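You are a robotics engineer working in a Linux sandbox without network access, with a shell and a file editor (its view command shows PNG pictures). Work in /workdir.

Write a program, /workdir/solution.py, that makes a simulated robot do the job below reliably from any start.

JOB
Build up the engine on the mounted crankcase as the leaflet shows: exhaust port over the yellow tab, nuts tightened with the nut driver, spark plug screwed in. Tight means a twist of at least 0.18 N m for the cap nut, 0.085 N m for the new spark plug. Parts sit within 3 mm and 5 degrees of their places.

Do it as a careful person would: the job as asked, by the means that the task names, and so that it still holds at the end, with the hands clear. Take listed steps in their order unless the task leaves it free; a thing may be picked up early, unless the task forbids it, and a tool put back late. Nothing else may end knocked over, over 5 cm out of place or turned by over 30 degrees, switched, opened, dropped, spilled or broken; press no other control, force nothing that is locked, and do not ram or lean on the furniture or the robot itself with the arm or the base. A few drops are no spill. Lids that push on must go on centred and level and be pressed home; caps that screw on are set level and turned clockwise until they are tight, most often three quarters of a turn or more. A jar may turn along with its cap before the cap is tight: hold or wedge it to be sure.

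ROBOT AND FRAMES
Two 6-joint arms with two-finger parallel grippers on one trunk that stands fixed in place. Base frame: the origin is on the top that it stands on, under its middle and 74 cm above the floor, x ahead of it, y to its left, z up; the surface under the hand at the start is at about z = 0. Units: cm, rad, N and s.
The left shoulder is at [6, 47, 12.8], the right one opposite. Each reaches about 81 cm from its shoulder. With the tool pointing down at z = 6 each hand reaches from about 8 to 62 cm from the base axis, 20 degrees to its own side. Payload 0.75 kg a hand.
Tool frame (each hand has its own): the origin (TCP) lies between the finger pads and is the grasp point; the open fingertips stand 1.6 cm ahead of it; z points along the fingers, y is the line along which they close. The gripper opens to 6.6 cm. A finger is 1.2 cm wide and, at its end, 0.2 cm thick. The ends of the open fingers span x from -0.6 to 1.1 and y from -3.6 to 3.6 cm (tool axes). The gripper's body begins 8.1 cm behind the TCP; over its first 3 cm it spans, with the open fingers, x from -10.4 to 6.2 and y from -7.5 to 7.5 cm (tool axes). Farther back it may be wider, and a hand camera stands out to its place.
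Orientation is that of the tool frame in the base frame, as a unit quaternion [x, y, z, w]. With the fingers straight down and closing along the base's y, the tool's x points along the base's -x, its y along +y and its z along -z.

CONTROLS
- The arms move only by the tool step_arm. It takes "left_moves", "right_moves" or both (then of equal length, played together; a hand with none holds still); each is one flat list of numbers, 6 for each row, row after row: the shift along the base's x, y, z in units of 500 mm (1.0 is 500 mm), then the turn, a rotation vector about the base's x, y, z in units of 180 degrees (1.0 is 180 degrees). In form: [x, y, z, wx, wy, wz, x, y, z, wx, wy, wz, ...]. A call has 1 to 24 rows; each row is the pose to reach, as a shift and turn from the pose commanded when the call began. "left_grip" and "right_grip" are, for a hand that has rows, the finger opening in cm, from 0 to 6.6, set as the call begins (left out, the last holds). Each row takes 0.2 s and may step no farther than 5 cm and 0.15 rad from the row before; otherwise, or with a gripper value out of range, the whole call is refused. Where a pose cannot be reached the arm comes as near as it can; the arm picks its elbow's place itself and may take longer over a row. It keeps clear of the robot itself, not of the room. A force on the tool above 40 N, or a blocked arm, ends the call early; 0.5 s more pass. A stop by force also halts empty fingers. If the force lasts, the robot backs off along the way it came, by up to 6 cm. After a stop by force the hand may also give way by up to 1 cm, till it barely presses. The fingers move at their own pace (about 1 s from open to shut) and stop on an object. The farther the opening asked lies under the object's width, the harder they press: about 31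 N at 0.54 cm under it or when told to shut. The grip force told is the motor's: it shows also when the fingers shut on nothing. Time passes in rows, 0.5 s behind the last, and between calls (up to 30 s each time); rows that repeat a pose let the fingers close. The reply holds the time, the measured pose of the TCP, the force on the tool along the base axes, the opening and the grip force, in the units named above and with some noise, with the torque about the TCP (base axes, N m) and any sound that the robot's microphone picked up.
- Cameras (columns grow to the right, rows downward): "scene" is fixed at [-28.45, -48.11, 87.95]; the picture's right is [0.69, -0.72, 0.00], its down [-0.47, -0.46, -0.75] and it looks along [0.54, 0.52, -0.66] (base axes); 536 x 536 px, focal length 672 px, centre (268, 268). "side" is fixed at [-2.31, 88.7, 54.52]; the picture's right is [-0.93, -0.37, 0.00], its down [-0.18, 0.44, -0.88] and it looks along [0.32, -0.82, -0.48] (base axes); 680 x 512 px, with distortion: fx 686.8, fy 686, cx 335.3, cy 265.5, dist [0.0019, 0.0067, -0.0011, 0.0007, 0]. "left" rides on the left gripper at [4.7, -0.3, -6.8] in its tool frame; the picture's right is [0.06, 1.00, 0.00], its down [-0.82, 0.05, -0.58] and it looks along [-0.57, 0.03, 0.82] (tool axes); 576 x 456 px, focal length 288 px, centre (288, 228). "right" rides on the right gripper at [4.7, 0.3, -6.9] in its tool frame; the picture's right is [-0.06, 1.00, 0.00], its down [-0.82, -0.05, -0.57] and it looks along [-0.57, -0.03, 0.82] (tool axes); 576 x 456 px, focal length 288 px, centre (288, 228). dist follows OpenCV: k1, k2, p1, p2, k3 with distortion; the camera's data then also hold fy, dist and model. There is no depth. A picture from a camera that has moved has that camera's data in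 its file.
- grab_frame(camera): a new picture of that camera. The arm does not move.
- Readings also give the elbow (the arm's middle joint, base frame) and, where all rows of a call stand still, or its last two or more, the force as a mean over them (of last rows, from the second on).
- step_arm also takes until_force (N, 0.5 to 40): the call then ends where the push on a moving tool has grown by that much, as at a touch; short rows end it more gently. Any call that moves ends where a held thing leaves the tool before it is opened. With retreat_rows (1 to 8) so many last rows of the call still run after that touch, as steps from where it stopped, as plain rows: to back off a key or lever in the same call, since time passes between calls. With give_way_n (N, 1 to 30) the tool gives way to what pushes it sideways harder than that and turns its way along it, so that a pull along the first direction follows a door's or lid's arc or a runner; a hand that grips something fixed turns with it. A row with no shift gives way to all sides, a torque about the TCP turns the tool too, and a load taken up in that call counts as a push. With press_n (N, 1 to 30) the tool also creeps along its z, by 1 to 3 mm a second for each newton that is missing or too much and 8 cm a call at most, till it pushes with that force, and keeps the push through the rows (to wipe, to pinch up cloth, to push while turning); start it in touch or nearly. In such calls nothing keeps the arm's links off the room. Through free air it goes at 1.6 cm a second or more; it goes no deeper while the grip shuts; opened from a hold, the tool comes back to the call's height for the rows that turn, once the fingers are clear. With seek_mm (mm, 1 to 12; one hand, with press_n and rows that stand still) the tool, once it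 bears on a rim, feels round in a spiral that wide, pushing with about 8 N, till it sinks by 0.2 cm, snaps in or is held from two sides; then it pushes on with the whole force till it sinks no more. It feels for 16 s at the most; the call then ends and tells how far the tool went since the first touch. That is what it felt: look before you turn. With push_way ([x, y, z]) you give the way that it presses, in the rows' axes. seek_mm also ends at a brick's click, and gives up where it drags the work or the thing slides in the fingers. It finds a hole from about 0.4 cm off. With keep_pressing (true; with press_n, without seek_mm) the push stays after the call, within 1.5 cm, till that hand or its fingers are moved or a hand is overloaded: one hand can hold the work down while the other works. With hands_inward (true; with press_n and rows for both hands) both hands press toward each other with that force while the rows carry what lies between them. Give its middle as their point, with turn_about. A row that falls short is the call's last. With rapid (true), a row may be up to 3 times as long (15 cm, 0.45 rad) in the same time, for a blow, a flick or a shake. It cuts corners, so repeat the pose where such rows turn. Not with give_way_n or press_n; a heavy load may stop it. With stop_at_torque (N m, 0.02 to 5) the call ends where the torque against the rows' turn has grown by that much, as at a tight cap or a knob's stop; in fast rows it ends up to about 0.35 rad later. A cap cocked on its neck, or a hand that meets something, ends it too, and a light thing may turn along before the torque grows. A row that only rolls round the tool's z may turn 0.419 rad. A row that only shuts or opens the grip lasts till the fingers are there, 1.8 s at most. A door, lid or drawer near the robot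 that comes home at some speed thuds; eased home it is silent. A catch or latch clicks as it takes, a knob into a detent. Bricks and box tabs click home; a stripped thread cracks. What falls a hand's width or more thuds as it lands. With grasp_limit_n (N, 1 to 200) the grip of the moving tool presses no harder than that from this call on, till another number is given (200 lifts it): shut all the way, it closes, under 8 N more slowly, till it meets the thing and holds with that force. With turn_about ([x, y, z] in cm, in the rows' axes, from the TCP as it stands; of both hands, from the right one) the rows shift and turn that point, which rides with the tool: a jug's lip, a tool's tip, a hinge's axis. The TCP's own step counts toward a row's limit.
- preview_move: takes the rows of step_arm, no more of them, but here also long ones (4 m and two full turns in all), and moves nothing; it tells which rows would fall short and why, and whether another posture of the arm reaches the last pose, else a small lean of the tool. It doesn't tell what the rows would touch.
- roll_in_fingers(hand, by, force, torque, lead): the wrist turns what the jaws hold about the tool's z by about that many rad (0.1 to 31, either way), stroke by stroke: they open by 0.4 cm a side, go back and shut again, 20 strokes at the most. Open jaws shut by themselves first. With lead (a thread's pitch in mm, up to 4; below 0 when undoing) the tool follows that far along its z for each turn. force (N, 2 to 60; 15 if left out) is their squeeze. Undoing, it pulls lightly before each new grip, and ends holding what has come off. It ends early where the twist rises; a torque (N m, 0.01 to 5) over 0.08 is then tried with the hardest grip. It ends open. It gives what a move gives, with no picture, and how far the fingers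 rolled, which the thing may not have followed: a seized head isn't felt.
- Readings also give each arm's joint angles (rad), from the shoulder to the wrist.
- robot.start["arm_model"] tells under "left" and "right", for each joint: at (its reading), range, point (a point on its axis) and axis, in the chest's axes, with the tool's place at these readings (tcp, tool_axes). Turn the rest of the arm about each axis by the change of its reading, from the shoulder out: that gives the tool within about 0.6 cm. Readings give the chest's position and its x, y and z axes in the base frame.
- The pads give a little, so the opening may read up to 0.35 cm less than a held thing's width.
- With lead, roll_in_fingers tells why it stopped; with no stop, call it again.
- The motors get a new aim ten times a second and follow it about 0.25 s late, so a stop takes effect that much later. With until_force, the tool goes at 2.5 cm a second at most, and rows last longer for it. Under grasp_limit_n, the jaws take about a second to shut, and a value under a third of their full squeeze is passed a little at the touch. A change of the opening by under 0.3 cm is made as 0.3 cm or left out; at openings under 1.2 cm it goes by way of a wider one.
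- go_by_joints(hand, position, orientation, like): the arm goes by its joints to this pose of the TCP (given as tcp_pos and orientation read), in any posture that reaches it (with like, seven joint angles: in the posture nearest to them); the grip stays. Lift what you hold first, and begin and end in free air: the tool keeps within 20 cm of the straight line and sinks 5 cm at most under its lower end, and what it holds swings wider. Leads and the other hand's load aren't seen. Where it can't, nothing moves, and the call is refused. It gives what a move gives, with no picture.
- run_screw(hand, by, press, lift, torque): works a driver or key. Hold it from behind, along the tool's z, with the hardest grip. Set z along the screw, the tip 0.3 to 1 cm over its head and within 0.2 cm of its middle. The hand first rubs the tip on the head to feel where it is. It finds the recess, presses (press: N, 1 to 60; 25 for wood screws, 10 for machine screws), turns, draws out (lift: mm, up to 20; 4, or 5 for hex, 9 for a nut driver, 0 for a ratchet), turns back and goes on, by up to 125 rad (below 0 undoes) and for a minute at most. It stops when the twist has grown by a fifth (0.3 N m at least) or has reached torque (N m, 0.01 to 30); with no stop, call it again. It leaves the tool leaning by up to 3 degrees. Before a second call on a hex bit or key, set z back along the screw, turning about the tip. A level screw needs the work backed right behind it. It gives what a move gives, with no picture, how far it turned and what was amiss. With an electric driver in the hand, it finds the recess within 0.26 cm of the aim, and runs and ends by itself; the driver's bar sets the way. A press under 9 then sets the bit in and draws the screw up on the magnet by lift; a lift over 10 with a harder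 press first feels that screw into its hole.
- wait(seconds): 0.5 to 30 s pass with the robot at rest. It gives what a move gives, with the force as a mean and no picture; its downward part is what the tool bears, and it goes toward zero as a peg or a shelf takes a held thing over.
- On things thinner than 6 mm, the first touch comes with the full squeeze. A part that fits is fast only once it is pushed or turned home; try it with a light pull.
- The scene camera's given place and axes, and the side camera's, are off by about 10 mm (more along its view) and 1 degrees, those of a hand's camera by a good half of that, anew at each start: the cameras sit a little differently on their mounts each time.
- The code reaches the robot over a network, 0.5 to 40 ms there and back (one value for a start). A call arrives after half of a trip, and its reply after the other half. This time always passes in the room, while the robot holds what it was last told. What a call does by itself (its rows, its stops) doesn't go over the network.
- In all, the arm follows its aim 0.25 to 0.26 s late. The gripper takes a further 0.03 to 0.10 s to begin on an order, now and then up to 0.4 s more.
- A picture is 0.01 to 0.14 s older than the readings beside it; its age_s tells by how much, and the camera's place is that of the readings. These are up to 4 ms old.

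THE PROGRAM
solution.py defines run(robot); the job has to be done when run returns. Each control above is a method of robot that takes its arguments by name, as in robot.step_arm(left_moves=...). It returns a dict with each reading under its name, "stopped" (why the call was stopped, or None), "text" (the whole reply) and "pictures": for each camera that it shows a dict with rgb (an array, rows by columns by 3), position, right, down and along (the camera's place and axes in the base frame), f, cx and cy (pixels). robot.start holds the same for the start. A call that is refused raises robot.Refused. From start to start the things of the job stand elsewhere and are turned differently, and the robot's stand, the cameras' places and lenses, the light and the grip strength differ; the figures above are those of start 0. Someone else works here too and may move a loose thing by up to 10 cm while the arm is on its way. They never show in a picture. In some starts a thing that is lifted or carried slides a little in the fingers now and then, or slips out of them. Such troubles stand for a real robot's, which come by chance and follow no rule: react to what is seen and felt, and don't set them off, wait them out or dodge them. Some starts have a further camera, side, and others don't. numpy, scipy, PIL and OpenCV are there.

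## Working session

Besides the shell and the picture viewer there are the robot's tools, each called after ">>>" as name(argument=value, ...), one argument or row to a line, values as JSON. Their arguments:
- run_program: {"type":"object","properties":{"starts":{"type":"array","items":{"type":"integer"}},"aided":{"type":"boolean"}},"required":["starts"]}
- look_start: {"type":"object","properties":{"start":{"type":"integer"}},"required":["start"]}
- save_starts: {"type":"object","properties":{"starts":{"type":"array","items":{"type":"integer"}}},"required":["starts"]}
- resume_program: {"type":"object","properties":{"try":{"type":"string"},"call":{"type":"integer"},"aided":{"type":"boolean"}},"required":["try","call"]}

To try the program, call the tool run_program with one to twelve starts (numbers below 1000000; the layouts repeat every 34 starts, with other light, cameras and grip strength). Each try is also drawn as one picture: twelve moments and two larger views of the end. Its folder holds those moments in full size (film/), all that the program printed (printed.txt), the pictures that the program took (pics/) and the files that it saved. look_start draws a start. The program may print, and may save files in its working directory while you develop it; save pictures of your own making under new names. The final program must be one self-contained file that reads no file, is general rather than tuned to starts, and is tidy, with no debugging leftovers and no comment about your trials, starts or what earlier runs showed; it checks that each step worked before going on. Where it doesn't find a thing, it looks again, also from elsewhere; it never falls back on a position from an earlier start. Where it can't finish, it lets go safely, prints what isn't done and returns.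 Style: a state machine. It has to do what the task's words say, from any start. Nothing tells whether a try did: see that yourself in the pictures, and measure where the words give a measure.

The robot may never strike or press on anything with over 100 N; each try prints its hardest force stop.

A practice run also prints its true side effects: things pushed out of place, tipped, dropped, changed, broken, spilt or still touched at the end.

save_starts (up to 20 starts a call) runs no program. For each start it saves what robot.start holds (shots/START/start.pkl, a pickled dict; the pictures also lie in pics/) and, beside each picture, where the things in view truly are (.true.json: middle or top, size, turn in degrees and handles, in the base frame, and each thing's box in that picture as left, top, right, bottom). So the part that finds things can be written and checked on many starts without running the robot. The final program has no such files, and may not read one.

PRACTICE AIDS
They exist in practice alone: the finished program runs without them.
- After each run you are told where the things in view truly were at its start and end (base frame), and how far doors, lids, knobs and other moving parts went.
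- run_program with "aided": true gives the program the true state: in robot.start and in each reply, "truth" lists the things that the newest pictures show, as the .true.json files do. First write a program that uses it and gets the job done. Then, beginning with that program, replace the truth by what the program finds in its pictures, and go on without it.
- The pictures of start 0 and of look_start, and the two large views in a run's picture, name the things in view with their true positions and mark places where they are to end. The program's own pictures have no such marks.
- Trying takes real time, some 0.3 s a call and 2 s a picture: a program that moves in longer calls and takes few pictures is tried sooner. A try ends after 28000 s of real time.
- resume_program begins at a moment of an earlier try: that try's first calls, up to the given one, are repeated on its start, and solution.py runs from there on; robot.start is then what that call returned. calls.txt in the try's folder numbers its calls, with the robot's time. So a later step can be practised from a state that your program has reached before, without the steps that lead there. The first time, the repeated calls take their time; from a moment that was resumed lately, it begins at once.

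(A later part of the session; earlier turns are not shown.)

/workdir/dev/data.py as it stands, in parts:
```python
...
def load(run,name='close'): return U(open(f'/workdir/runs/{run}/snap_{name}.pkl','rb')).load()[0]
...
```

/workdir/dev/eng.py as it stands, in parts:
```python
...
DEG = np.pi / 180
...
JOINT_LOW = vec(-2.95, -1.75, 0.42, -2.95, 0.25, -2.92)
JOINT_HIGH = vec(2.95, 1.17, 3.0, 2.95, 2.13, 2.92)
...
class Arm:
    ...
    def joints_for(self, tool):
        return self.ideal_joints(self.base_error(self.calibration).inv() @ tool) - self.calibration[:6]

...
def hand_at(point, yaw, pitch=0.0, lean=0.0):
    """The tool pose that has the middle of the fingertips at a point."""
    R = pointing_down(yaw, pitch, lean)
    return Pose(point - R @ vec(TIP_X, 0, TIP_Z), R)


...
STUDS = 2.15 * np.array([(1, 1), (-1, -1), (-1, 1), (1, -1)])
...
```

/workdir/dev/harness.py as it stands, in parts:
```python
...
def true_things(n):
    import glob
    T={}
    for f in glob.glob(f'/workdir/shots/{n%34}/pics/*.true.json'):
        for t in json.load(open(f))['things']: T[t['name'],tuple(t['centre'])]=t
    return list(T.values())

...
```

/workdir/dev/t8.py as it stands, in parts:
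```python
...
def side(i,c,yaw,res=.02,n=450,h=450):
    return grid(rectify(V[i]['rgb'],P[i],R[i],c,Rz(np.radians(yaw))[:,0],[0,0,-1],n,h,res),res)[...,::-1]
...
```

```bash
cd /workdir && cat dev/harness.py dev/data.py dev/x1.py dev/x2.py dev/x3.py dev/u15.py dev/u13.py dev/u11.py; cat mont.py
```

```text
"""development harness: call counting, tracing, snapshots"""
import sys,os,pickle,time,importlib.util,traceback,json,gzip
import numpy as np
np.set_printoptions(suppress=True,linewidth=200,precision=2)
sys.path[:0]=['/workdir','/workdir/dev']
class Proxy:
    def __init__(s,robot,n=0): s._r=robot; s.start=robot.start; s.Refused=robot.Refused; s.n=n; s.truth={}; s.t=robot.start.get('time',0); s.f=open('log.txt','w'); s.note(robot.start); s.t0=time.time()
    def note(s,o):
        s.t=o.get('time',s.t)
        if o.get('truth'): s.last_truth=o['truth']
    def __getattr__(s,name):
        fn=getattr(s._r,name)
        def call(**a):
            s.n+=1; o=fn(**a); s.note(o)
            if name not in('step_arm','grab_frame','go_by_joints') or o.get('stopped') or 'press_n' in a:
                extra=[l for l in o['text'].split('\n') if not l.startswith(('left','right','chest','time'))]
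                s.trace('  >',name,{k:v for k,v in a.items() if 'moves' not in k},'|',o.get('stopped'),'|',' '.join(extra)[:400])
            elif 'sound' in o['text']: s.trace('  > sound',[l for l in o['text'].split('\n') if 'sound' in l])
            return o
        return call
    def trace(s,*a):
        print('[%d %.0fs]'%(s.n,s.t),*[round(float(x),3) if isinstance(x,(float,np.floating)) else x for x in a],file=s.f,flush=True)
def load_module():
    import build,types
    m=types.ModuleType('eng'); sys.modules['eng']=m; src=build.source(); open('eng_used.py','w').write(src); exec(compile(src,os.path.abspath('eng_used.py'),'exec'),m.__dict__); return m
def snapshot(job,rob,name):
    for a in job.arms: a.robot=None
    try: pickle.dump((job,rob.n),open(f'snap_{name}.pkl','wb'))
    finally:
        for a in job.arms: a.robot=rob
    rob.trace('SNAP',name,'call',rob.n,'real %.0f'%(time.time()-rob.t0))
def restore(robot,path):
    job,n=pickle.load(open(path,'rb')); rob=Proxy(robot,n)
    for a in job.arms: a.robot=rob
    return job,rob
def start_number(): return int(os.getcwd().split('start')[-1].split('_')[0].split('/')[0])
def true_things(n):
    import glob
    T={}
    for f in glob.glob(f'/workdir/shots/{n%34}/pics/*.true.json'):
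        for t in json.load(open(f))['things']: T[t['name'],tuple(t['centre'])]=t
    return list(T.values())

def record_moves(E):
    """log each play for the friction model"""
    play=E.Arm.play; f=open('moves.pkl','wb')
    def p(s,aims,grip=None,**o):
        q0=s.q.copy(); a0=s.ideal_joints(s.aim); r=play(s,aims,grip,**o)
        pickle.dump(dict(side=s.side,n=s.robot.n,q0=q0,a0=a0,aims=np.array([s.ideal_joints(a) for a in aims]),q=s.q.copy(),stop=r,opt=o,grip=grip,width=s.width,force=s.force,moment=s.reply[s.side+'_moment']),f); f.flush(); return r
    E.Arm.play=p
"""old snapshots under the current code"""
import sys,pickle,types,time,json,glob,io
sys.path[:0]=['/workdir','/workdir/dev']
import numpy as np, cv2, build
from mont import mont
from harness import true_things
np.set_printoptions(suppress=True,linewidth=220,precision=2)
E=types.ModuleType('eng'); sys.modules['eng']=E; open('/workdir/dev/eng.py','w').write(build.source()); exec(compile(build.source(),'/workdir/dev/eng.py','exec'),E.__dict__); E.trace=lambda *a:None
globals().update({k:v for k,v in E.__dict__.items() if not k.startswith('__')})
class Blank: pass
class U(pickle.Unpickler):
    def find_class(s,m,n):
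        if m=='eng' and (n in('Thing','Part','Job','Shape','Outline') or not hasattr(E,n)): return Blank
        return super().find_class(m,n)
def load(run,name='close'): return U(open(f'/workdir/runs/{run}/snap_{name}.pkl','rb')).load()[0]
RUNS=[f'016_start{n}' for n in(2,4,8,11,14,23,25,26,27,30,31,32)]+['011_start1','011_start10','011_start13','011_start22','010_start0']
def truth(n):
    T={}
    for t in true_things(n):
        p=upright(np.r_[t['centre'][:2],t['foot_top_z'][0]],t['yaw']*DEG); nm=t['name']
        key={'green base gasket':'base gasket','finned cylinder barrel':'barrel','copper head gasket':'head gasket','cylinder head':'head','new spark plug':'spark plug','teal nut driver':'nut driver','nut driver stand':'stand','engine leaflet':'leaflet'}.get(nm,nm)
        if key=='barrel': p=p@upright((0,.55,0),np.pi/2)
        T.setdefault(key,[]).append(p)
    T['crankcase']=[upright(np.r_[pickle.load(open('/workdir/dev/crank.pkl','rb'))[n%34],0])]
    return T
def draw(view,shape,pose,size=300,half=None,reach=2):
    pts,n,off,con=match_outline(view,shape,pose,reach)
    uv=view.project(pts); c=(uv.min(0)+uv.max(0))/2 if len(uv) else view.project(pose.p)
    half=half or ((uv.max(0)-uv.min(0)).max()*.6 if len(uv) else 50); scale=size/2/half
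    M=np.array([[scale,0,scale*(half-c[0])],[0,scale,scale*(half-c[1])]])
    im=cv2.warpAffine(view.rgb[...,::-1],M,(size,size),flags=cv2.INTER_CUBIC)
    for p,o,k in zip(uv@M[:,:2].T+M[:,2],off,con):
        cv2.circle(im,tuple(int(x) for x in np.round(p*8)),8,(0,255,0) if abs(o)<1.2 and k>10 else (0,0,255),-1,cv2.LINE_AA,3)
    return im
from harness import *
def from_truth(E,job,T,n):
    DEG=E.DEG; seen=set()
    for t in T:
        key=(t['name'],round(t['centre'][0]),round(t['centre'][1]))
        if key in seen: continue
        seen.add(key)
        nm=t['name']; p=E.upright(np.r_[t['centre'][:2],t['foot_top_z'][0]],t['yaw']*DEG); sz=np.array(t['size'])
        if 'base gasket' in nm: job.parts[0].pose=p
        elif 'barrel' in nm: job.parts[1].pose=p@E.upright((0,.55,0),np.pi/2)
        elif 'head gasket' in nm: job.parts[2].pose=p
        elif 'cylinder head' in nm: job.parts[3].pose=p
        else:
            th=E.Thing(nm,[((-sz[0]/2,-sz[1]/2,0),(sz[0]/2,sz[1]/2,t['foot_top_z'][1]-t['foot_top_z'][0]))]); th.pose=p; th.truth=t
            if 'rest' in nm: th.boxes=[((-8.5,-4,0),(8.5,4,.6))]
            if 'peg' in nm: th.boxes=[((-8.5,-5,0),(8.5,5,1.6))]
            if 'plug' in nm: th.boxes=[((-2.9,-2.9,0),(2.9,2.9,1.9))]
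            if 'leaflet' in nm: th.pose=p@E.Pose((0,-9.65,0),E.turn(-33*DEG*E.X)); th.boxes=[((-21,0,0),(21,15,32))]
            job.others.append(th)
    job.crankcase.pose=E.upright(np.r_[pickle.load(open('/workdir/dev/crank.pkl','rb'))[n%34],0])
def run(robot):
    E=load_module(); rob=Proxy(robot); E.trace=rob.trace; record_moves(E); job=E.Job(rob); n=start_number()
    T=list(true_things(n)); g=E.Arm.look
    def look(s):
        v=g(s); T.extend(t for t in getattr(rob,'last_truth',[]) if not any(u['name']==t['name'] and abs(u['centre'][0]-t['centre'][0])+abs(u['centre'][1]-t['centre'][1])<1 for u in T)); return v
    E.Arm.look=look
    rob.trace('miss',job.survey()); E.Arm.look=g
    from_truth(E,job,T,n)
    snapshot(job,rob,'survey')
    closeups(E,job,rob)
    for th in job.parts+[job.crankcase]:
        pt=th.pose((0,0,2 if th in job.parts else 14.5)); arm=job.arms[int(pt[1]<0)]; out=np.arctan2(*(pt-arm.shoulder)[1::-1]); L=job.close[th]=[]
        try: L.append(job.look_at(arm,pt,out,pitches=(15,0,28,-12,-25) if th in job.parts else (-10,-25)))
        except E.Trouble as t: rob.trace(th.name,t)
    snapshot(job,rob,'close')
def closeups(E,job,rob):
    job.close={}
    for th in job.others:
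        if not any(k in th.name for k in('nut','plug')) or 'stand' in th.name: continue
        pt=th.pose((0,0,.7 if 'driver' not in th.name else 7)); arm=job.arms[int(pt[1]<0)]; out=np.arctan2(*(pt-arm.shoulder)[1::-1]); L=job.close[th]=[]
        for yaw,pit in((0,(15,25,0)),(90,(-15,0)))[:1+('driver' not in th.name)]:
            try: L.append(job.look_at(arm,pt,out+yaw*E.DEG,distance=12 if 'driver' not in th.name else 16,pitches=pit if 'driver' not in th.name else(-35,-25,-15)))
            except E.Trouble as t: rob.trace(th.name,t)
"""nut physics"""
from harness import *
import types
def transfer(E,robot,run,name):
    m=types.ModuleType('eng'); sys.modules['eng']=m; exec(open(f'/workdir/runs/{run}/eng_used.py').read(),m.__dict__)
    old,n=pickle.load(open(f'/workdir/runs/{run}/snap_{name}.pkl','rb')); sys.modules['eng']=E
    rob=Proxy(robot,n); P=lambda p:E.Pose(p.p,p.R); job=E.Job.__new__(E.Job); job.arms=[]
    for o in old.arms:
        a=E.Arm.__new__(E.Arm); a.__dict__.update({k:(P(v) if isinstance(v,m.Pose) else v) for k,v in o.__dict__.items()}); a.robot=rob; a.friction=E.FRICTION_LAG.copy(); job.arms.append(a)
    job.views=[]; job.finger_views=[]; job.parts=E.make_parts(); job.others=[]
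    job.crankcase=E.Thing('crankcase',E.CRANKCASE_BOXES+E.STUD_BOXES); job.crankcase.pose=P(old.crankcase.pose); job.seen_by={k:P(v) for k,v in old.seen_by.items()}
    for p,o in zip(job.parts,old.parts): p.pose=P(o.pose)
    for o in old.others:
        t=E.Thing({'new spark plug':'spark plug','teal nut driver':'nut driver'}.get(o.name,o.name),o.boxes); t.pose=P(o.pose).moved((-.18,-.18,0)); job.others.append(t)
        if 'peg' in o.name: t.boxes=[((-8.5,-5,0),(8.5,5,1.6))]
    return job,rob
def tr(rob,key):
    return [(t['centre'],t['yaw'],t['foot_top_z']) for t in rob.last_truth if key in t['name'] and t['centre'][2]>12]
def pick_nut(E,job,rob,arm,nut,pitches=(0,-12,-24,-36)):
    vec,DEG,Z=E.vec,E.DEG,E.Z
    out=np.arctan2(*(nut.pose.p-arm.shoulder)[1::-1])
    v=job.look_at(arm,nut.pose((0,0,.7)),out,distance=12)
    f=max((E.fit_outline([v],nut.shape,nut.pose.moved((dx,dy,0)),vec(.2,.2,.03,0,0,.1),(5,3,2)) for dx in(-.15,0,.15) for dy in(-.15,0,.15)),key=lambda f:f.count)
    nut.pose=f.pose; rob.trace('nut',f.pose.p,f.share,[n.pose.p for n in job.others if n.name=='cap nut']); room=job.room(nut)
    c=[]
    for k,pitch in E.itertools.product(range(6),pitches):
        tool=E.hand_at(nut.pose((0,0,.45)),nut.pose.yaw+k*np.pi/3,pitch*DEG); g=room.gaps(arm,tool,3.0)
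        if g[0]>.3 and g[1]>1: c.append((abs(pitch)+E.strain(arm,tool)+abs(E.wrap(nut.pose.yaw+k*np.pi/3-out)),tool))
    tool=min(c,key=lambda x:x[0])[1]; grasp=tool.inv()@nut.pose
    job.travel(arm,tool.raised(3),3.0); v2=arm.look()
    f=E.fit_outline([v,v2],nut.shape,nut.pose,vec(.2,.2,.1,0,0,.1),(6,4,3,2)); nut.pose=f.pose; rob.trace('nut',f.pose.p,f.share)
    arm.descend(nut.pose@grasp.inv(),E.vec(E.TIP_X,0,E.TIP_Z),[1.2,.4,0],.1)
    arm.set_grip(0,200); rob.trace('width',arm.width); grasp=arm.tool.inv()@nut.pose
    arm.glide(arm.tool.raised(4),1.0)
    return job.grasp_seen(arm,nut,grasp)
def over_stud(E,job,rob,arm,nut,grasp,k,aside=0):
    vec,DEG,Z=E.vec,E.DEG,E.Z
    top=job.seen_by[arm.side](np.r_[E.STUDS[k],E.STUD_TOP]); out=np.arctan2(*(top-arm.shoulder)[1::-1])
    c=[]
    for a in np.arange(0,360,5)*DEG:
        tool=E.upright(top,a)@grasp.inv(); c.append((abs(E.wrap(tool.yaw+np.pi-out-aside*DEG)),tool))
    tool=min(c,key=lambda x:x[0])[1]; seat=tool@grasp
    job.travel(arm,tool.raised(2.5),held=(nut,grasp)); grasp=job.grasp_seen(arm,nut,grasp)
    arm.descend(seat@grasp.inv(),grasp.p,[1.3,.5],.05)
    return seat,grasp
def run(robot):
    E=load_module(); job,rob=transfer(E,robot,'011_start10','set3'); E.trace=rob.trace; record_moves(E)
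    vec,DEG,Z=E.vec,E.DEG,E.Z; arm=job.arms[1]
    nuts=sorted([t for t in job.others if t.name=='cap nut'],key=lambda t:t.pose.p[0]-100*(t.pose.p[1]>-30))
    for k,nut in zip((1,3),(nuts[3],nuts[0])):
        grasp=pick_nut(E,job,rob,arm,nut); seat,grasp=over_stud(E,job,rob,arm,nut,grasp,k,45)
        snapshot(job,rob,f'over{k}')
        def where(tag):
            m=seat.to(arm.tool@grasp); rob.trace(tag,m[:3],m[3:]/DEG,'F',arm.force,'M',arm.reply['right_moment'],'w',arm.width)
        def see(tag):
            arm.look(); rob.trace(tag,'truth',tr(rob,'cap nut'))
        arm.press(-Z,4); where('pressed'); see('pressed')
        arm.press(-Z,5,seek_mm=3); where('sought'); see('sought')
        if k==1:
            for i in range(12):
                o=arm.call('roll_in_fingers',hand='right',by=3.0,force=15,torque=.06,lead=1.0); where('rolled'); see('rolled')
                if 'twist' in o['text'] or 'tight' in o['text']: break
        else:
            for i in range(6):
                c=(arm.tool@grasp).p; arm.play([E.Pose(c,E.turn(-.125*j*Z))@E.Pose(-c)@arm.aim for j in(1,2)],press_n=4,push_way=[0,0,-1],stop_at_torque=.1); where('turned')
                if i%3==2: see('turned')
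            
        arm.aim=arm.ideal_pose(arm.q+arm.lag_band(arm.q).mean(0)); arm.set_grip(2.4)
        arm.glide(arm.tool.raised(4),1.0); arm.anchor(); see('left'); nut.pose=seat.raised(-.8)
        snapshot(job,rob,f'nut{k}')
"""nut, driver and plug physics"""
from harness import *
from x2 import transfer
def run(robot):
    E=load_module(); job,rob=transfer(E,robot,'011_start10','set3'); E.trace=T=rob.trace; record_moves(E)
    vec,DEG,Z,Pose,upright,norm=E.vec,E.DEG,E.Z,E.Pose,E.upright,E.norm; arm=job.arms[1]; base=job.seen_by['right']; head=job.parts[3]; head.pose=base@upright(E.HEAD_SEAT*Z)
    nuts=sorted([t for t in job.others if t.name=='cap nut'],key=lambda t:t.pose.p[0]-100*(t.pose.p[1]>-30))
    drv=[t for t in job.others if t.name=='nut driver'][0]; stand=[t for t in job.others if 'stand' in t.name][0]
    TIP=vec(E.TIP_X,0,E.TIP_Z); SMALL=vec(.2,.03,.02,.003,.003,.01)
    def truth(key):
        return [(t['centre'],t['yaw'],t['foot_top_z']) for t in rob.last_truth if key in t['name'] and t['centre'][2]>12]
    def where(tag,seat,grasp):
        m=seat.to(arm.tool@grasp); T(tag,m[:3],m[3:]/DEG,'F',arm.force,'M',arm.reply['right_moment'],'w',arm.width,arm.reply['right_finger_force'])
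    def see(tag,key='cap nut'):
        v=arm.look(); T(tag,'truth',truth(key),truth('driver')); return v
    def small_seen(th,grasp):
        v=arm.look(); f=max((E.fit_outline([v],th.shape,v.tool@Pose((dx,0,0))@grasp,SMALL,(6,4,2.5,2),v.tool.R) for dx in(0,-.15,.15)),key=lambda f:f.count)
        g=v.tool.inv()@f.pose; T('in hand',g.p-grasp.p,f.share); return g
    def pick_nut(nut):
        out=np.arctan2(*(nut.pose.p-arm.shoulder)[1::-1]); v=job.look_at(arm,nut.pose((0,0,.7)),out,distance=12)
        f=max((E.fit_outline([v],nut.shape,nut.pose.moved((dx,dy,0)),vec(.2,.2,.01,0,0,.1),(5,3,2)) for dx in(-.15,0,.15) for dy in(-.15,0,.15)),key=lambda f:f.count)
        nut.pose=f.pose; room=job.room(nut); c=[]
        for k,pitch in E.itertools.product(range(6),(0,-12,-24,-36)):
            tool=E.hand_at(nut.pose((0,0,.45)),nut.pose.yaw+k*np.pi/3,pitch*DEG); g=room.gaps(arm,tool,3.0)
            if g[0]>.3 and g[1]>1: c.append((abs(pitch)+E.strain(arm,tool)+abs(E.wrap(nut.pose.yaw+k*np.pi/3-out)),tool))
        tool=min(c,key=lambda x:x[0])[1]; job.travel(arm,tool.raised(2.5),3.0)
        arm.descend(tool,TIP,[.9,0],.12); arm.set_grip(0,200); grasp=arm.tool.inv()@nut.pose
        arm.glide(arm.tool.raised(3),1.0); return small_seen(nut,grasp)
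    def aligned(p,grasp,aside,yaws=np.arange(0,360,2)*DEG):
        out=np.arctan2(*(p-arm.shoulder)[1::-1])
        return min((upright(p,a) for a in yaws),key=lambda s:abs(E.wrap((s@grasp.inv()).yaw+np.pi-out-aside*DEG)))
    for k,nut in zip((1,0),(nuts[3],nuts[0])):
        grasp=pick_nut(nut); seat=aligned(base(np.r_[E.STUDS[k],E.STUD_TOP]),grasp,50)
        job.travel(arm,(seat@grasp.inv()).raised(2),held=(nut,grasp)); grasp=small_seen(nut,grasp)
        for attempt in range(3):
            arm.descend(seat@grasp.inv(),grasp.p,[.9,.35],.04); where('over',seat,grasp)
            arm.glide((seat@grasp.inv()).raised(-.5),.3,rest=1); where('down',seat,grasp); see('down')
            arm.twist(seat.raised(-.5),grasp,30*DEG); where('twisted',seat,grasp); see('twisted'); seat=seat.moved(0*Z,-30*DEG*Z)
            if (arm.tool@grasp).p[2]<seat.p[2]-.13: break
            arm.glide((seat@grasp.inv()).raised(1.5),.6); grasp=small_seen(nut,grasp)
        if k==1: arm.twist(seat.raised(-.45),grasp,60*DEG); where('twisted',seat,grasp); seat=seat.moved(0*Z,-60*DEG*Z)
        arm.set_grip(2.4); where('opened',seat,grasp); arm.glide(arm.tool.raised(3),1.0); see('left'); nut.pose=seat.raised(-.25)
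    snapshot(job,rob,'nuts')
    out=np.arctan2(*(drv.pose.p-arm.shoulder)[1::-1]); v=job.look_at(arm,drv.pose((0,0,8)),out,distance=16,pitches=(-25,-15))
    f=E.fit_outline([v],drv.shape,drv.pose,vec(.3,.3,.03,.01,.01,.1),(10,8,5,3,2)); T('driver',drv.pose.to(f.pose),f.share); drv.pose=f.pose
    tool=min((E.hand_at(drv.pose(7.0*Z),drv.pose.yaw+k*np.pi/3) for k in range(6)),key=lambda t:abs(E.wrap(t.yaw+np.pi-out)))
    job.travel(arm,tool.raised(8.5),5.0); arm.glide(tool,1.5); arm.settle(tool,TIP,.12); arm.set_grip(0,200); g0=arm.tool.inv()@drv.pose; T('w',arm.width)
    arm.glide(arm.tool.raised(4.5),.8); grasp=job.grasp_seen(arm,drv,g0,vec(.3,.1,.1,.03,.05,.03))
    for k,nut in zip((1,0),(nuts[3],nuts[0])):
        top=base(np.r_[E.STUDS[k],E.STUD_TOP-.25]); seat=aligned(top,grasp,140,nut.pose.yaw+np.arange(6)*np.pi/3)
        job.travel(arm,(seat@grasp.inv()).raised(3.5),held=(drv,grasp)); grasp=job.grasp_seen(arm,drv,grasp,vec(.3,.1,.1,.03,.05,.03))
        arm.descend(seat@grasp.inv(),grasp.p,[2.4,1.75],.05); where('over',seat,grasp)
        arm.glide((seat@grasp.inv()).raised(.3),.3,rest=1); where('down',seat,grasp); see('down')
        arm.twist(seat.raised(.3),grasp,60*DEG,sink=.6); where('twisted',seat,grasp); see('twisted'); seat=seat.moved(0*Z,-60*DEG*Z)
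        if (arm.tool@grasp).p[2]>seat.p[2]+.7:
            arm.press(-Z,5,seek_mm=3); where('sought',seat,grasp); see('sought')
        if (arm.tool@grasp).p[2]>seat.p[2]+.7: T('not on'); return
        seat.p[2]=(arm.tool@grasp).p[2]; snapshot(job,rob,f'on{k}')
        begin=seat.moved(0*Z,60*DEG*Z); left=180*DEG; total=60
        for stroke in range(16):
            stop=arm.twist(seat,grasp,left,step=.4,grip=0,wait=3 if stroke else 0,grasp_limit_n=12,stop_at_torque=.12); total+=left/DEG
            where(f'stroke {stroke} {total:.0f}',begin,grasp)
            if stop: break
            arm.twist(seat.moved(0*Z,-left*Z),grasp,-240*DEG,step=.4,grip=4.6,wait=2); seat=begin; left=240*DEG; where('back',begin,grasp)
            if stroke%2==0: see('back')
        see('snug'); snapshot(job,rob,f'snug{k}')
        now=upright(seat.p,(arm.tool@grasp).yaw); arm.set_grip(0,200); where('hard',now,grasp)
        if abs(E.wrap(begin.yaw-now.yaw))>0 and arm.q[5]>0:
            arm.twist(now,grasp,-120*DEG,step=.4,grip=4.6,wait=2); now=now.moved(0*Z,120*DEG*Z); arm.set_grip(0,200); where('regripped',now,grasp)
        for i in range(30):
            arm.twist(now.moved(0*Z,-3*i*DEG*Z),grasp,3*DEG,rest=1); where(f'tighten {3*i+3}',now,grasp)
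            if k==1 and abs(arm.torque)>.3: break
        see('tight'); at=upright(seat.p,(arm.tool@grasp).yaw); arm.twist(at,grasp,-2*DEG); arm.glide(arm.tool.raised(3),.6); where('off',at,grasp); see('off'); arm.anchor()
    snapshot(job,rob,'tight')
from data import *
src=open('sf.py').read(); exec(src[src.index('def shape_fit'):src.index('def view_of')])
G=[];rows=[]
for run in RUNS[:16]:
    job=load(run); sc=pickle.load(open(f'scene_{run}.pkl','rb')); nut=make_nut(1)
    for th,L in job.close.items():
        if th.name!='cap nut' or not L: continue
        lead=min(sc.nuts,key=lambda n:norm(n.pose.p-th.pose.p)).pose.p; want=round(th.truth['tilt']/90); nut.rests=[make_nut(1).rests[want]]
        f=sc.locate(nut,Chart(L,lead[:2]-2.2,lead[:2]+2.2,.05),2)
        if not f or f.share<.4: continue
        if want==0: G.append([L,f.pose])
        for v in L:
            for z,o in((0.02,-1),(1.2,1)):
                c=o*unit(v.camera.p-f.pose(z*Z))@f.pose.R[:,2]
                if c>.25:
                    b=lambda r:v.colours(f.pose(ring(r,z,12))).mean(1)
                    rows.append((want,o,round(c,2),np.median(b(.55))-np.median(b(.17)),run[9:]))
R=[r for r in rows if r[0]==0]
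for lo,hi in((.25,.7),(.7,.85),(.85,.95),(.95,1.1)):
    d=np.array([r[3] for r in R if lo<=r[2]<hi]); print('upright',lo,hi,len(d),np.percentile(d,(0,10,50,90,100)))
for r in rows:
    if r[0]: print(r[:3],'%.2f'%r[3],r[4])
def make(a,h,r1,r2,h2): return Shape(turned((a,0),(a,h),corners=6)+turned((r1,h),(r2,h2)),[ring(.38,0,6)],gap=.08)
shape_fit(G[::2],make,dict(a=.65,h=1.18,r1=.52,r2=.39,h2=1.38),vec(.1,.1,.03,.002,.002,.05),(3,2,2,2),.1)
from data import *
ims=[]
for run in RUNS[:16]:
    try: job=load(run)
    except: continue
    sc=pickle.load(open(f'scene_{run}.pkl','rb')); nut=make_nut(1); out=[]
    for th,L in job.close.items():
        if th.name!='cap nut' or not L: continue
        lead=min(sc.nuts,key=lambda n:norm(n.pose.p-th.pose.p)).pose.p; want=round(th.truth['tilt']/90); txt=''
        for V in (L[:1],L[:2]):
            ch=Chart(V,lead[:2]-2.2,lead[:2]+2.2,.05); R=[]
            for rest in make_nut(1).rests:
                nut.rests=[rest]; f=sc.locate(nut,ch,2); R.append(f or Fit(None,0,0))
            s=[f.share*f.count/(f.count+30) for f in R]; k=int(np.argmax(s)); txt+=f" {'USD'[want]}{'ok' if k==want else '!!'} {s[want]:.2f}/{max(x for j,x in enumerate(s) if j!=want):.2f}"
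        if want or k!=want: ims+=[draw(v,nut.shape,R[k].pose,170) for v in L[:2] if R[k].pose]
        out.append(txt)
    print(run[9:],*out,sep=' |',flush=True)
mont(ims,'../view/a.png',8)
from data import *
for run in RUNS[int(sys.argv[1]):int(sys.argv[2])]:
    job=load(run,'survey'); T=truth(int(run.split('t')[-1])); sc=Scene(); L=[]; E.trace=lambda *a:L.append(a); t0=time.time(); sc.find_all(job.views); pickle.dump(sc,open(f'scene_{run}.pkl','wb')); out=[]
    for th in sc.things[:11]:
        k={'driver stand':'stand'}.get(th.name,th.name); s=[l for l in L if l[1]==th.name][0]; bad=''
        if k in T and k!='crankcase':
            t=T[k][0]; p=th.pose(th.centre) if k=='spark plug' else th.pose.p; d=norm((p-t.p)[:2]); 
            dy=wrap(np.arctan2(*th.pose.R[1::-1,2])-(t.yaw-np.pi/2)) if k=='spark plug' else wrap(th.pose.yaw-t.yaw,2*np.pi/(1 if k in('barrel','leaflet') else th.turns))
            if d>.9 or abs(dy)>5*DEG: bad=f'!!{d:.1f},{dy/DEG:.0f}'
        if k=='crankcase' and abs(th.pose.yaw)>.1: bad='!!'
        out.append(f'{k[:2]}{k[-1]} {s[2]:.2f}/{s[3]:.2f}{bad}')
    li=max(i for i,l in enumerate(L) if l[0]=='located'); pl=[l for l in L[:li] if l[0]=='lead']
    print(run[9:],'%.0fs'%(time.time()-t0),*out,'| P',*['%.2f'%l[1] for l in pl[:2]],'|',*[('N' if min(norm((t.p-l[2])[:2]) for t in T['cap nut'])<1 else '-')+'%.2f'%l[1] for l in L[li+1:][:6]],flush=True)
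import sys, glob, numpy as np, cv2
def mont(files,out,cols=3,scale=1.0,crop=None):
    ims=[]
    for f in files:
        im=cv2.imread(f) if isinstance(f,str) else f
        if crop: im=im[crop[1]:crop[3],crop[0]:crop[2]]
        im=cv2.resize(im,None,fx=scale,fy=scale,interpolation=cv2.INTER_CUBIC)
        if isinstance(f,str): cv2.putText(im,f.split('/')[-1][:-4],(3,15),0,0.5,(0,0,255),1)
        ims.append(im)
    h=max(i.shape[0] for i in ims); w=max(i.shape[1] for i in ims)
    ims=[cv2.copyMakeBorder(i,0,h-i.shape[0],0,w-i.shape[1],0) for i in ims]
    while len(ims)%cols: ims.append(np.zeros_like(ims[0]))
    cv2.imwrite(out,np.vstack([np.hstack(ims[r:r+cols]) for r in range(0,len(ims),cols)]))
if __name__=='__main__':
    mont(sys.argv[4:],sys.argv[1],int(sys.argv[2]),float(sys.argv[3]))
```

View /workdir/start0/pics/000_scene.png

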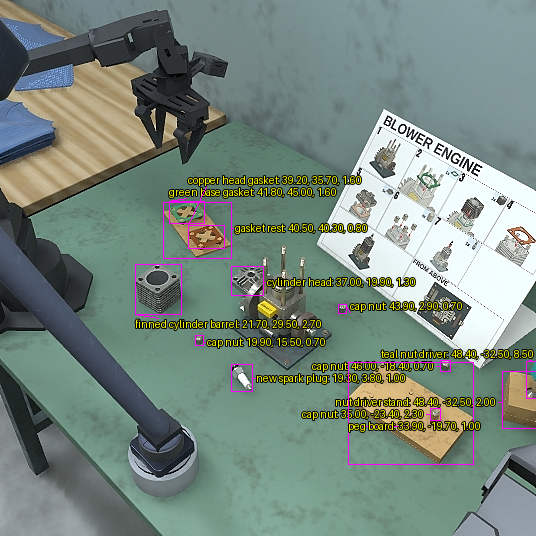

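View /workdir/start0/pics/000_side.png

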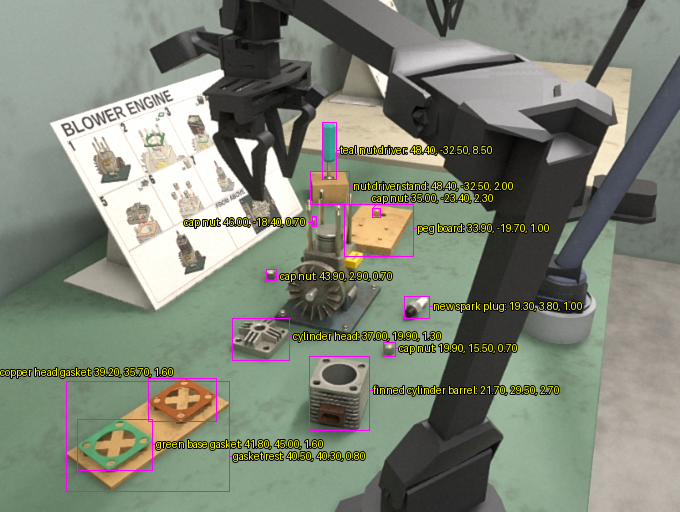

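```bash
cd /workdir/dev && sed -i 's/RUNS\[:16\]/RUNS[:15]/' u15.py && time python3 u15.py 2>&1 | tail -50
```

```text
Traceback (most recent call last):
  File "/workdir/dev/u15.py", line 20, in <module>
    d=np.array([r[3] for r in R if lo<=r[2]<hi]); print('upright',lo,hi,len(d),np.percentile(d,(0,10,50,90,100)))
                                                                               ~~~~~~~~~~~~~^^^^^^^^^^^^^^^^^^^^
IndexError: index -1 is out of bounds for axis 0 with size 0
real	0m4.501s
user	0m4.490s
sys	0m0.246s
```

```bash
cd /workdir && cat > dev/v0.py <<'EOF'
from data import *
for n in range(34):
    T=true_things(n); out=[]
    seen=set()
    for t in T:
        k=(t['name'],round(t['centre'][0]),round(t['centre'][1]))
        if k in seen: continue
        seen.add(k)
        if t['name'] in('cap nut','new spark plug','teal nut driver'):
            out.append('%s(%.0f,%.0f,%.1f)%s'%({'c':'N','n':'P','t':'D'}[t['name'][0]],*t['centre'][:2],t['foot_top_z'][0],'' if t['tilt']<5 else ('t%.0f'%t['tilt'] if t['name'][0]!='n' else 'y%.0f'%t['yaw'])))
    print(n,pickle.load(open('crank.pkl','rb'))[n].round(0),*sorted(out))
EOF
cd dev && python3 v0.py
```

```text
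0 [33.  8.] D(48,-32,1.6) N(20,16,0.0) N(35,-23,1.6) N(44,3,0.0) N(46,-18,0.0) P(19,4,0.0)y-14
1 [32.  2.] D(27,-46,1.6) N(27,10,0.0) N(31,-38,0.0) N(36,-25,0.0)t90 N(46,-13,0.0) P(37,-10,0.0)y118
2 [28. -1.] D(39,-46,1.6) N(18,-12,0.0) N(22,-6,0.8) N(36,-35,0.0) N(40,-32,0.0) P(9,-18,0.0)y151
3 [32. -4.] D(29,-46,1.6) N(24,-6,0.0) N(27,-26,0.0) N(32,-27,1.6) N(41,-9,0.0) P(16,-6,0.0)y-148
4 [24.  2.] N(26,-1,0.8) N(30,-15,1.6) N(31,0,0.0) N(9,3,0.0) P(30,-29,0.0)y166
5 [21.  0.] D(35,-42,1.6) N(13,-20,0.0) N(29,-5,0.0) N(33,2,0.0) N(34,8,0.0) P(40,-20,0.0)y-154
6 [23. -9.] D(39,-45,1.6) N(12,-1,0.0) N(18,-35,0.0) N(27,-5,0.8) N(39,-12,0.0) P(10,-20,0.0)y-72
7 [32.  7.] D(37,-40,1.6) N(27,-7,0.0) N(27,12,0.8) N(36,-6,0.0) N(40,-25,0.0) P(51,-8,0.0)y57
8 [17.  9.] D(28,-38,1.6) N(16,-28,0.0) N(26,2,0.0) N(27,-23,0.0)t90 N(34,-5,0.0) P(31,9,0.0)y-33
9 [27.  3.] D(36,-43,1.6) N(15,-6,0.0) N(31,-13,0.0) N(32,0,0.8) N(40,-13,0.0) P(32,-8,0.0)y142
10 [32. -8.] D(34,-50,1.6) N(22,-4,0.0) N(38,-40,1.6) N(41,-1,0.0) N(44,-5,0.0) P(22,-17,0.0)y-122
11 [32. -8.] D(48,-48,1.6) N(22,-33,1.6) N(26,-18,0.0) N(27,-10,0.8) N(32,-46,0.0) P(47,-31,0.0)y82
12 [27. -4.] D(32,-44,1.6) N(19,-24,0.0) N(23,-29,0.0) N(27,-21,0.0) N(28,-33,1.6) P(17,-4,0.0)y161
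13 [32. -9.] D(33,-56,1.6) N(29,-34,0.0) N(29,-38,0.0) N(42,-29,0.0) N(45,-38,0.0) P(18,-16,0.0)y-7
14 [31.  2.] D(47,-40,1.6) N(24,-23,0.0) N(25,-8,0.0)t90 N(27,-8,0.0)t90 N(44,-31,0.0) P(23,-12,0.0)y-7
15 [33. -8.] N(23,-12,0.0) N(23,-22,0.0) N(40,3,0.0) N(46,-26,0.0) P(44,-10,0.0)y0
16 [23. -3.] D(38,-44,1.6) N(14,-29,0.0) N(18,-37,0.0) N(32,4,0.0) N(34,-8,0.0) P(35,-20,0.0)y-28
17 [33. -9.] D(27,-52,1.6) N(20,-9,0.0) N(24,-23,0.0) N(40,-21,0.0) N(49,-23,0.0) P(50,-15,0.0)y-177
18 [31. -3.] D(40,-46,1.6) N(30,-26,0.0) N(43,-39,0.0) N(47,-19,0.0) N(49,6,0.0) P(20,-12,0.0)y87
19 [31. -3.] D(29,-46,1.6) N(30,-15,0.0) N(45,-42,0.0) N(46,-15,0.0) N(47,-18,0.0) P(41,-16,0.0)y54
20 [27.  6.] D(34,-38,1.6) N(17,3,0.0) N(19,-10,0.0) N(29,-25,1.6) N(40,-18,0.0) P(24,-8,0.0)y132
21 [22.  3.] D(34,-44,1.6) N(17,-20,0.0) N(34,-30,1.6) N(35,0,0.0) N(40,-3,0.0) P(17,-10,0.0)y177
22 [23. -3.] D(36,-48,1.6) N(13,-14,0.0) N(15,-7,0.0) N(33,-36,0.0) N(40,-4,0.0) P(15,-19,0.0)y115
23 [32.  2.] D(30,-41,1.6) N(24,-4,0.0)t180 N(26,-25,1.6) N(31,-9,0.0) N(38,-6,0.0) P(44,-34,0.0)y23
24 [32.  3.] D(37,-43,1.6) N(23,-17,0.0) N(31,-35,0.0) N(38,-14,0.0) N(42,-1,0.0) P(42,-8,0.0)y69
25 [32.  6.] D(50,-32,1.6) N(21,3,0.0) N(26,-26,0.0)t90 N(37,-2,0.0) N(44,-19,0.0) P(48,-11,0.0)y6
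26 [32. -8.] D(52,-51,1.6) N(24,-8,0.0) N(28,-31,0.0) N(47,-31,1.6) N(50,-6,0.0) P(30,-16,-0.2)y174
27 [24.  1.] D(22,-41,1.6) N(19,-27,0.0) N(20,-30,0.0) N(34,11,0.0) N(37,-18,-0.3)t90 P(37,-9,0.0)y34
28 [28. -3.] D(42,-45,1.6) N(15,-9,0.0) N(30,-16,0.0) N(31,-25,0.0) N(40,-31,0.0) P(39,-20,0.0)y-171
29 [27.  2.] N(35,-9,0.0) N(41,-11,0.0) N(44,-7,0.0) N(45,7,0.0) P(17,-14,0.0)y-69
30 [20. -9.] D(28,-56,1.6) N(18,-39,0.0) N(20,-22,0.0) N(35,-5,0.0) N(36,-44,0.0)t90 P(8,-16,0.0)y146
31 [17.  5.] D(25,-40,1.6) N(10,10,0.0) N(13,-18,0.0) N(27,-3,0.0) N(29,-28,1.6) P(19,-7,0.0)y-82
32 [27. -3.] D(38,-49,1.6) N(19,3,0.0)t180 N(20,-16,0.0) N(26,-13,0.0) N(44,-12,0.0) P(34,-14,0.0)y111
33 [28. -2.] D(43,-36,1.6) N(19,-31,0.0) N(34,-10,0.0) N(36,-29,1.6) N(44,-27,0.0) P(22,-24,0.0)y-47
```

```bash
cd /workdir/dev && sed -i 's/for lo,hi in((.25,.7),(.7,.85)/for lo,hi in((.25,.85)/' u15.py && sed -i 's/np.percentile(d,(0,10,50,90,100)))/len(d) and np.percentile(d,(0,10,50,90,100)))/' u15.py && time python3 u15.py 2>&1 | tail -50
```

```text
upright 0.25 0.85 46 [-0.59 -0.43 -0.13  0.07  0.22]
upright 0.85 0.95 10 [-0.48 -0.44 -0.22 -0.07  0.13]
upright 0.95 1.1 51 [-0.49 -0.4  -0.18 -0.06  0.08]
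(1, 1, np.float64(0.32)) -0.27 8
(1, 1, np.float64(0.42)) 0.11 14
(1, 1, np.float64(0.49)) 0.61 14
(2, -1, np.float64(1.0)) 0.64 23
(2, -1, np.float64(0.95)) 0.62 23
(1, -1, np.float64(0.28)) -0.31 25
(1, -1, np.float64(0.28)) 0.03 27
(1, -1, np.float64(0.28)) -0.06 30
(2, -1, np.float64(1.0)) 0.46 32
(2, -1, np.float64(0.95)) 1.03 32
(1, -1, np.float64(0.44)) -0.24 1
(1, 1, np.float64(0.46)) 0.48 1
share 0.7 {'a': 0.643, 'h': 1.154, 'r1': 0.529, 'r2': 0.397, 'h2': 1.428}
real	0m4.787s
user	0m5.284s
sys	0m0.208s
```

```bash
cd /workdir/dev && df -h /workdir | tail -1 && cat > v1.py <<'EOF'
from data import *
job=load('016_start2'); arms=job.arms
for a in arms: a.calibration=np.zeros(17)
def rng(arm,p,pitch,margin=.06):
    yaws=np.arange(0,720,5)*DEG; Q=np.array([arm.joints_for(hand_at(p,y,pitch*DEG)) for y in yaws])
    ok=np.all((Q>JOINT_LOW+margin)&(Q<JOINT_HIGH-margin),1); ok[1:]&=abs(np.diff(Q,axis=0)).max(1)<.3
    best=run=0
    for o in ok:
        run=run+1 if o else 0; best=max(best,run)
    return max(best-1,0)*5
P=(0,15,30,45,60,75,-15,-30,-45)
print('pitch',P)
for z in (24.6,19.6):
  for c in ((32,7),(32,2),(32,-3),(27,2),(27,7),(27,-3),(22,2),(22,-3),(17,7),(32,-8)):
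    print(z,c,*[(a.side[0],[min(rng(a,np.r_[c+s,z],p) for s in (STUDS if z>22 else [np.zeros(2)])) for p in P]) for a in arms])
EOF
python3 v1.py
```

```text
/dev/vda        252G  5.2G   76G   7% /
pitch (0, 15, 30, 45, 60, 75, -15, -30, -45)
24.6 (32, 7) ('l', [0, 65, 70, 80, 80, 85, 160, 175, 180]) ('r', [0, 0, 0, 35, 45, 45, 0, 0, 85])
24.6 (32, 2) ('l', [0, 20, 50, 65, 65, 70, 50, 130, 145]) ('r', [0, 0, 35, 55, 60, 60, 0, 85, 120])
24.6 (32, -3) ('l', [0, 0, 30, 50, 55, 60, 0, 75, 110]) ('r', [0, 30, 55, 65, 70, 75, 80, 135, 150])
24.6 (27, 2) ('l', [0, 45, 65, 75, 75, 75, 120, 155, 165]) ('r', [0, 0, 45, 60, 60, 65, 0, 110, 135])
24.6 (27, 7) ('l', [320, 90, 85, 90, 85, 85, 210, 195, 195]) ('r', [0, 0, 15, 40, 50, 55, 0, 45, 100])
24.6 (27, -3) ('l', [0, 0, 40, 55, 65, 60, 0, 100, 130]) ('r', [0, 55, 70, 75, 80, 75, 140, 165, 175])
24.6 (22, 2) ('l', [0, 65, 75, 80, 80, 80, 165, 175, 175]) ('r', [0, 30, 55, 65, 70, 70, 70, 135, 150])
24.6 (22, -3) ('l', [0, 15, 50, 65, 65, 65, 30, 125, 140]) ('r', [120, 75, 80, 85, 85, 85, 185, 185, 185])
24.6 (17, 7) ('l', [320, 115, 95, 95, 90, 85, 265, 215, 205]) ('r', [0, 0, 35, 55, 60, 65, 0, 95, 125])
24.6 (32, -8) ('l', [0, 0, 0, 30, 45, 45, 0, 0, 80]) ('r', [65, 75, 75, 85, 80, 85, 180, 180, 185])
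19.6 (32, 7) ('l', [325, 125, 100, 100, 90, 90, 295, 225, 210]) ('r', [0, 0, 35, 55, 55, 60, 0, 100, 130])
19.6 (32, 2) ('l', [320, 80, 80, 85, 80, 80, 200, 190, 185]) ('r', [0, 45, 65, 75, 70, 75, 115, 145, 160])
19.6 (32, -3) ('l', [0, 35, 60, 70, 70, 70, 95, 140, 150]) ('r', [320, 90, 90, 85, 80, 85, 220, 200, 190])
19.6 (27, 2) ('l', [320, 110, 90, 90, 85, 85, 250, 210, 200]) ('r', [0, 65, 75, 80, 75, 80, 165, 175, 175])
19.6 (27, 7) ('l', [325, 325, 110, 105, 90, 90, 325, 245, 220]) ('r', [0, 20, 50, 60, 60, 65, 45, 120, 145])
19.6 (27, -3) ('l', [0, 60, 70, 80, 70, 75, 145, 165, 170]) ('r', [320, 115, 100, 95, 85, 90, 270, 220, 210])
19.6 (22, 2) ('l', [320, 125, 105, 95, 85, 90, 290, 230, 210]) ('r', [325, 85, 85, 90, 85, 85, 205, 195, 190])
19.6 (22, -3) ('l', [325, 75, 80, 85, 75, 80, 185, 180, 180]) ('r', [320, 140, 105, 95, 85, 90, 320, 230, 210])
19.6 (17, 7) ('l', [320, 330, 125, 110, 95, 90, 320, 270, 230]) ('r', [0, 50, 65, 75, 70, 75, 125, 155, 160])
19.6 (32, -8) ('l', [0, 0, 35, 50, 55, 55, 0, 90, 115]) ('r', [325, 140, 105, 100, 90, 95, 320, 235, 215])
```

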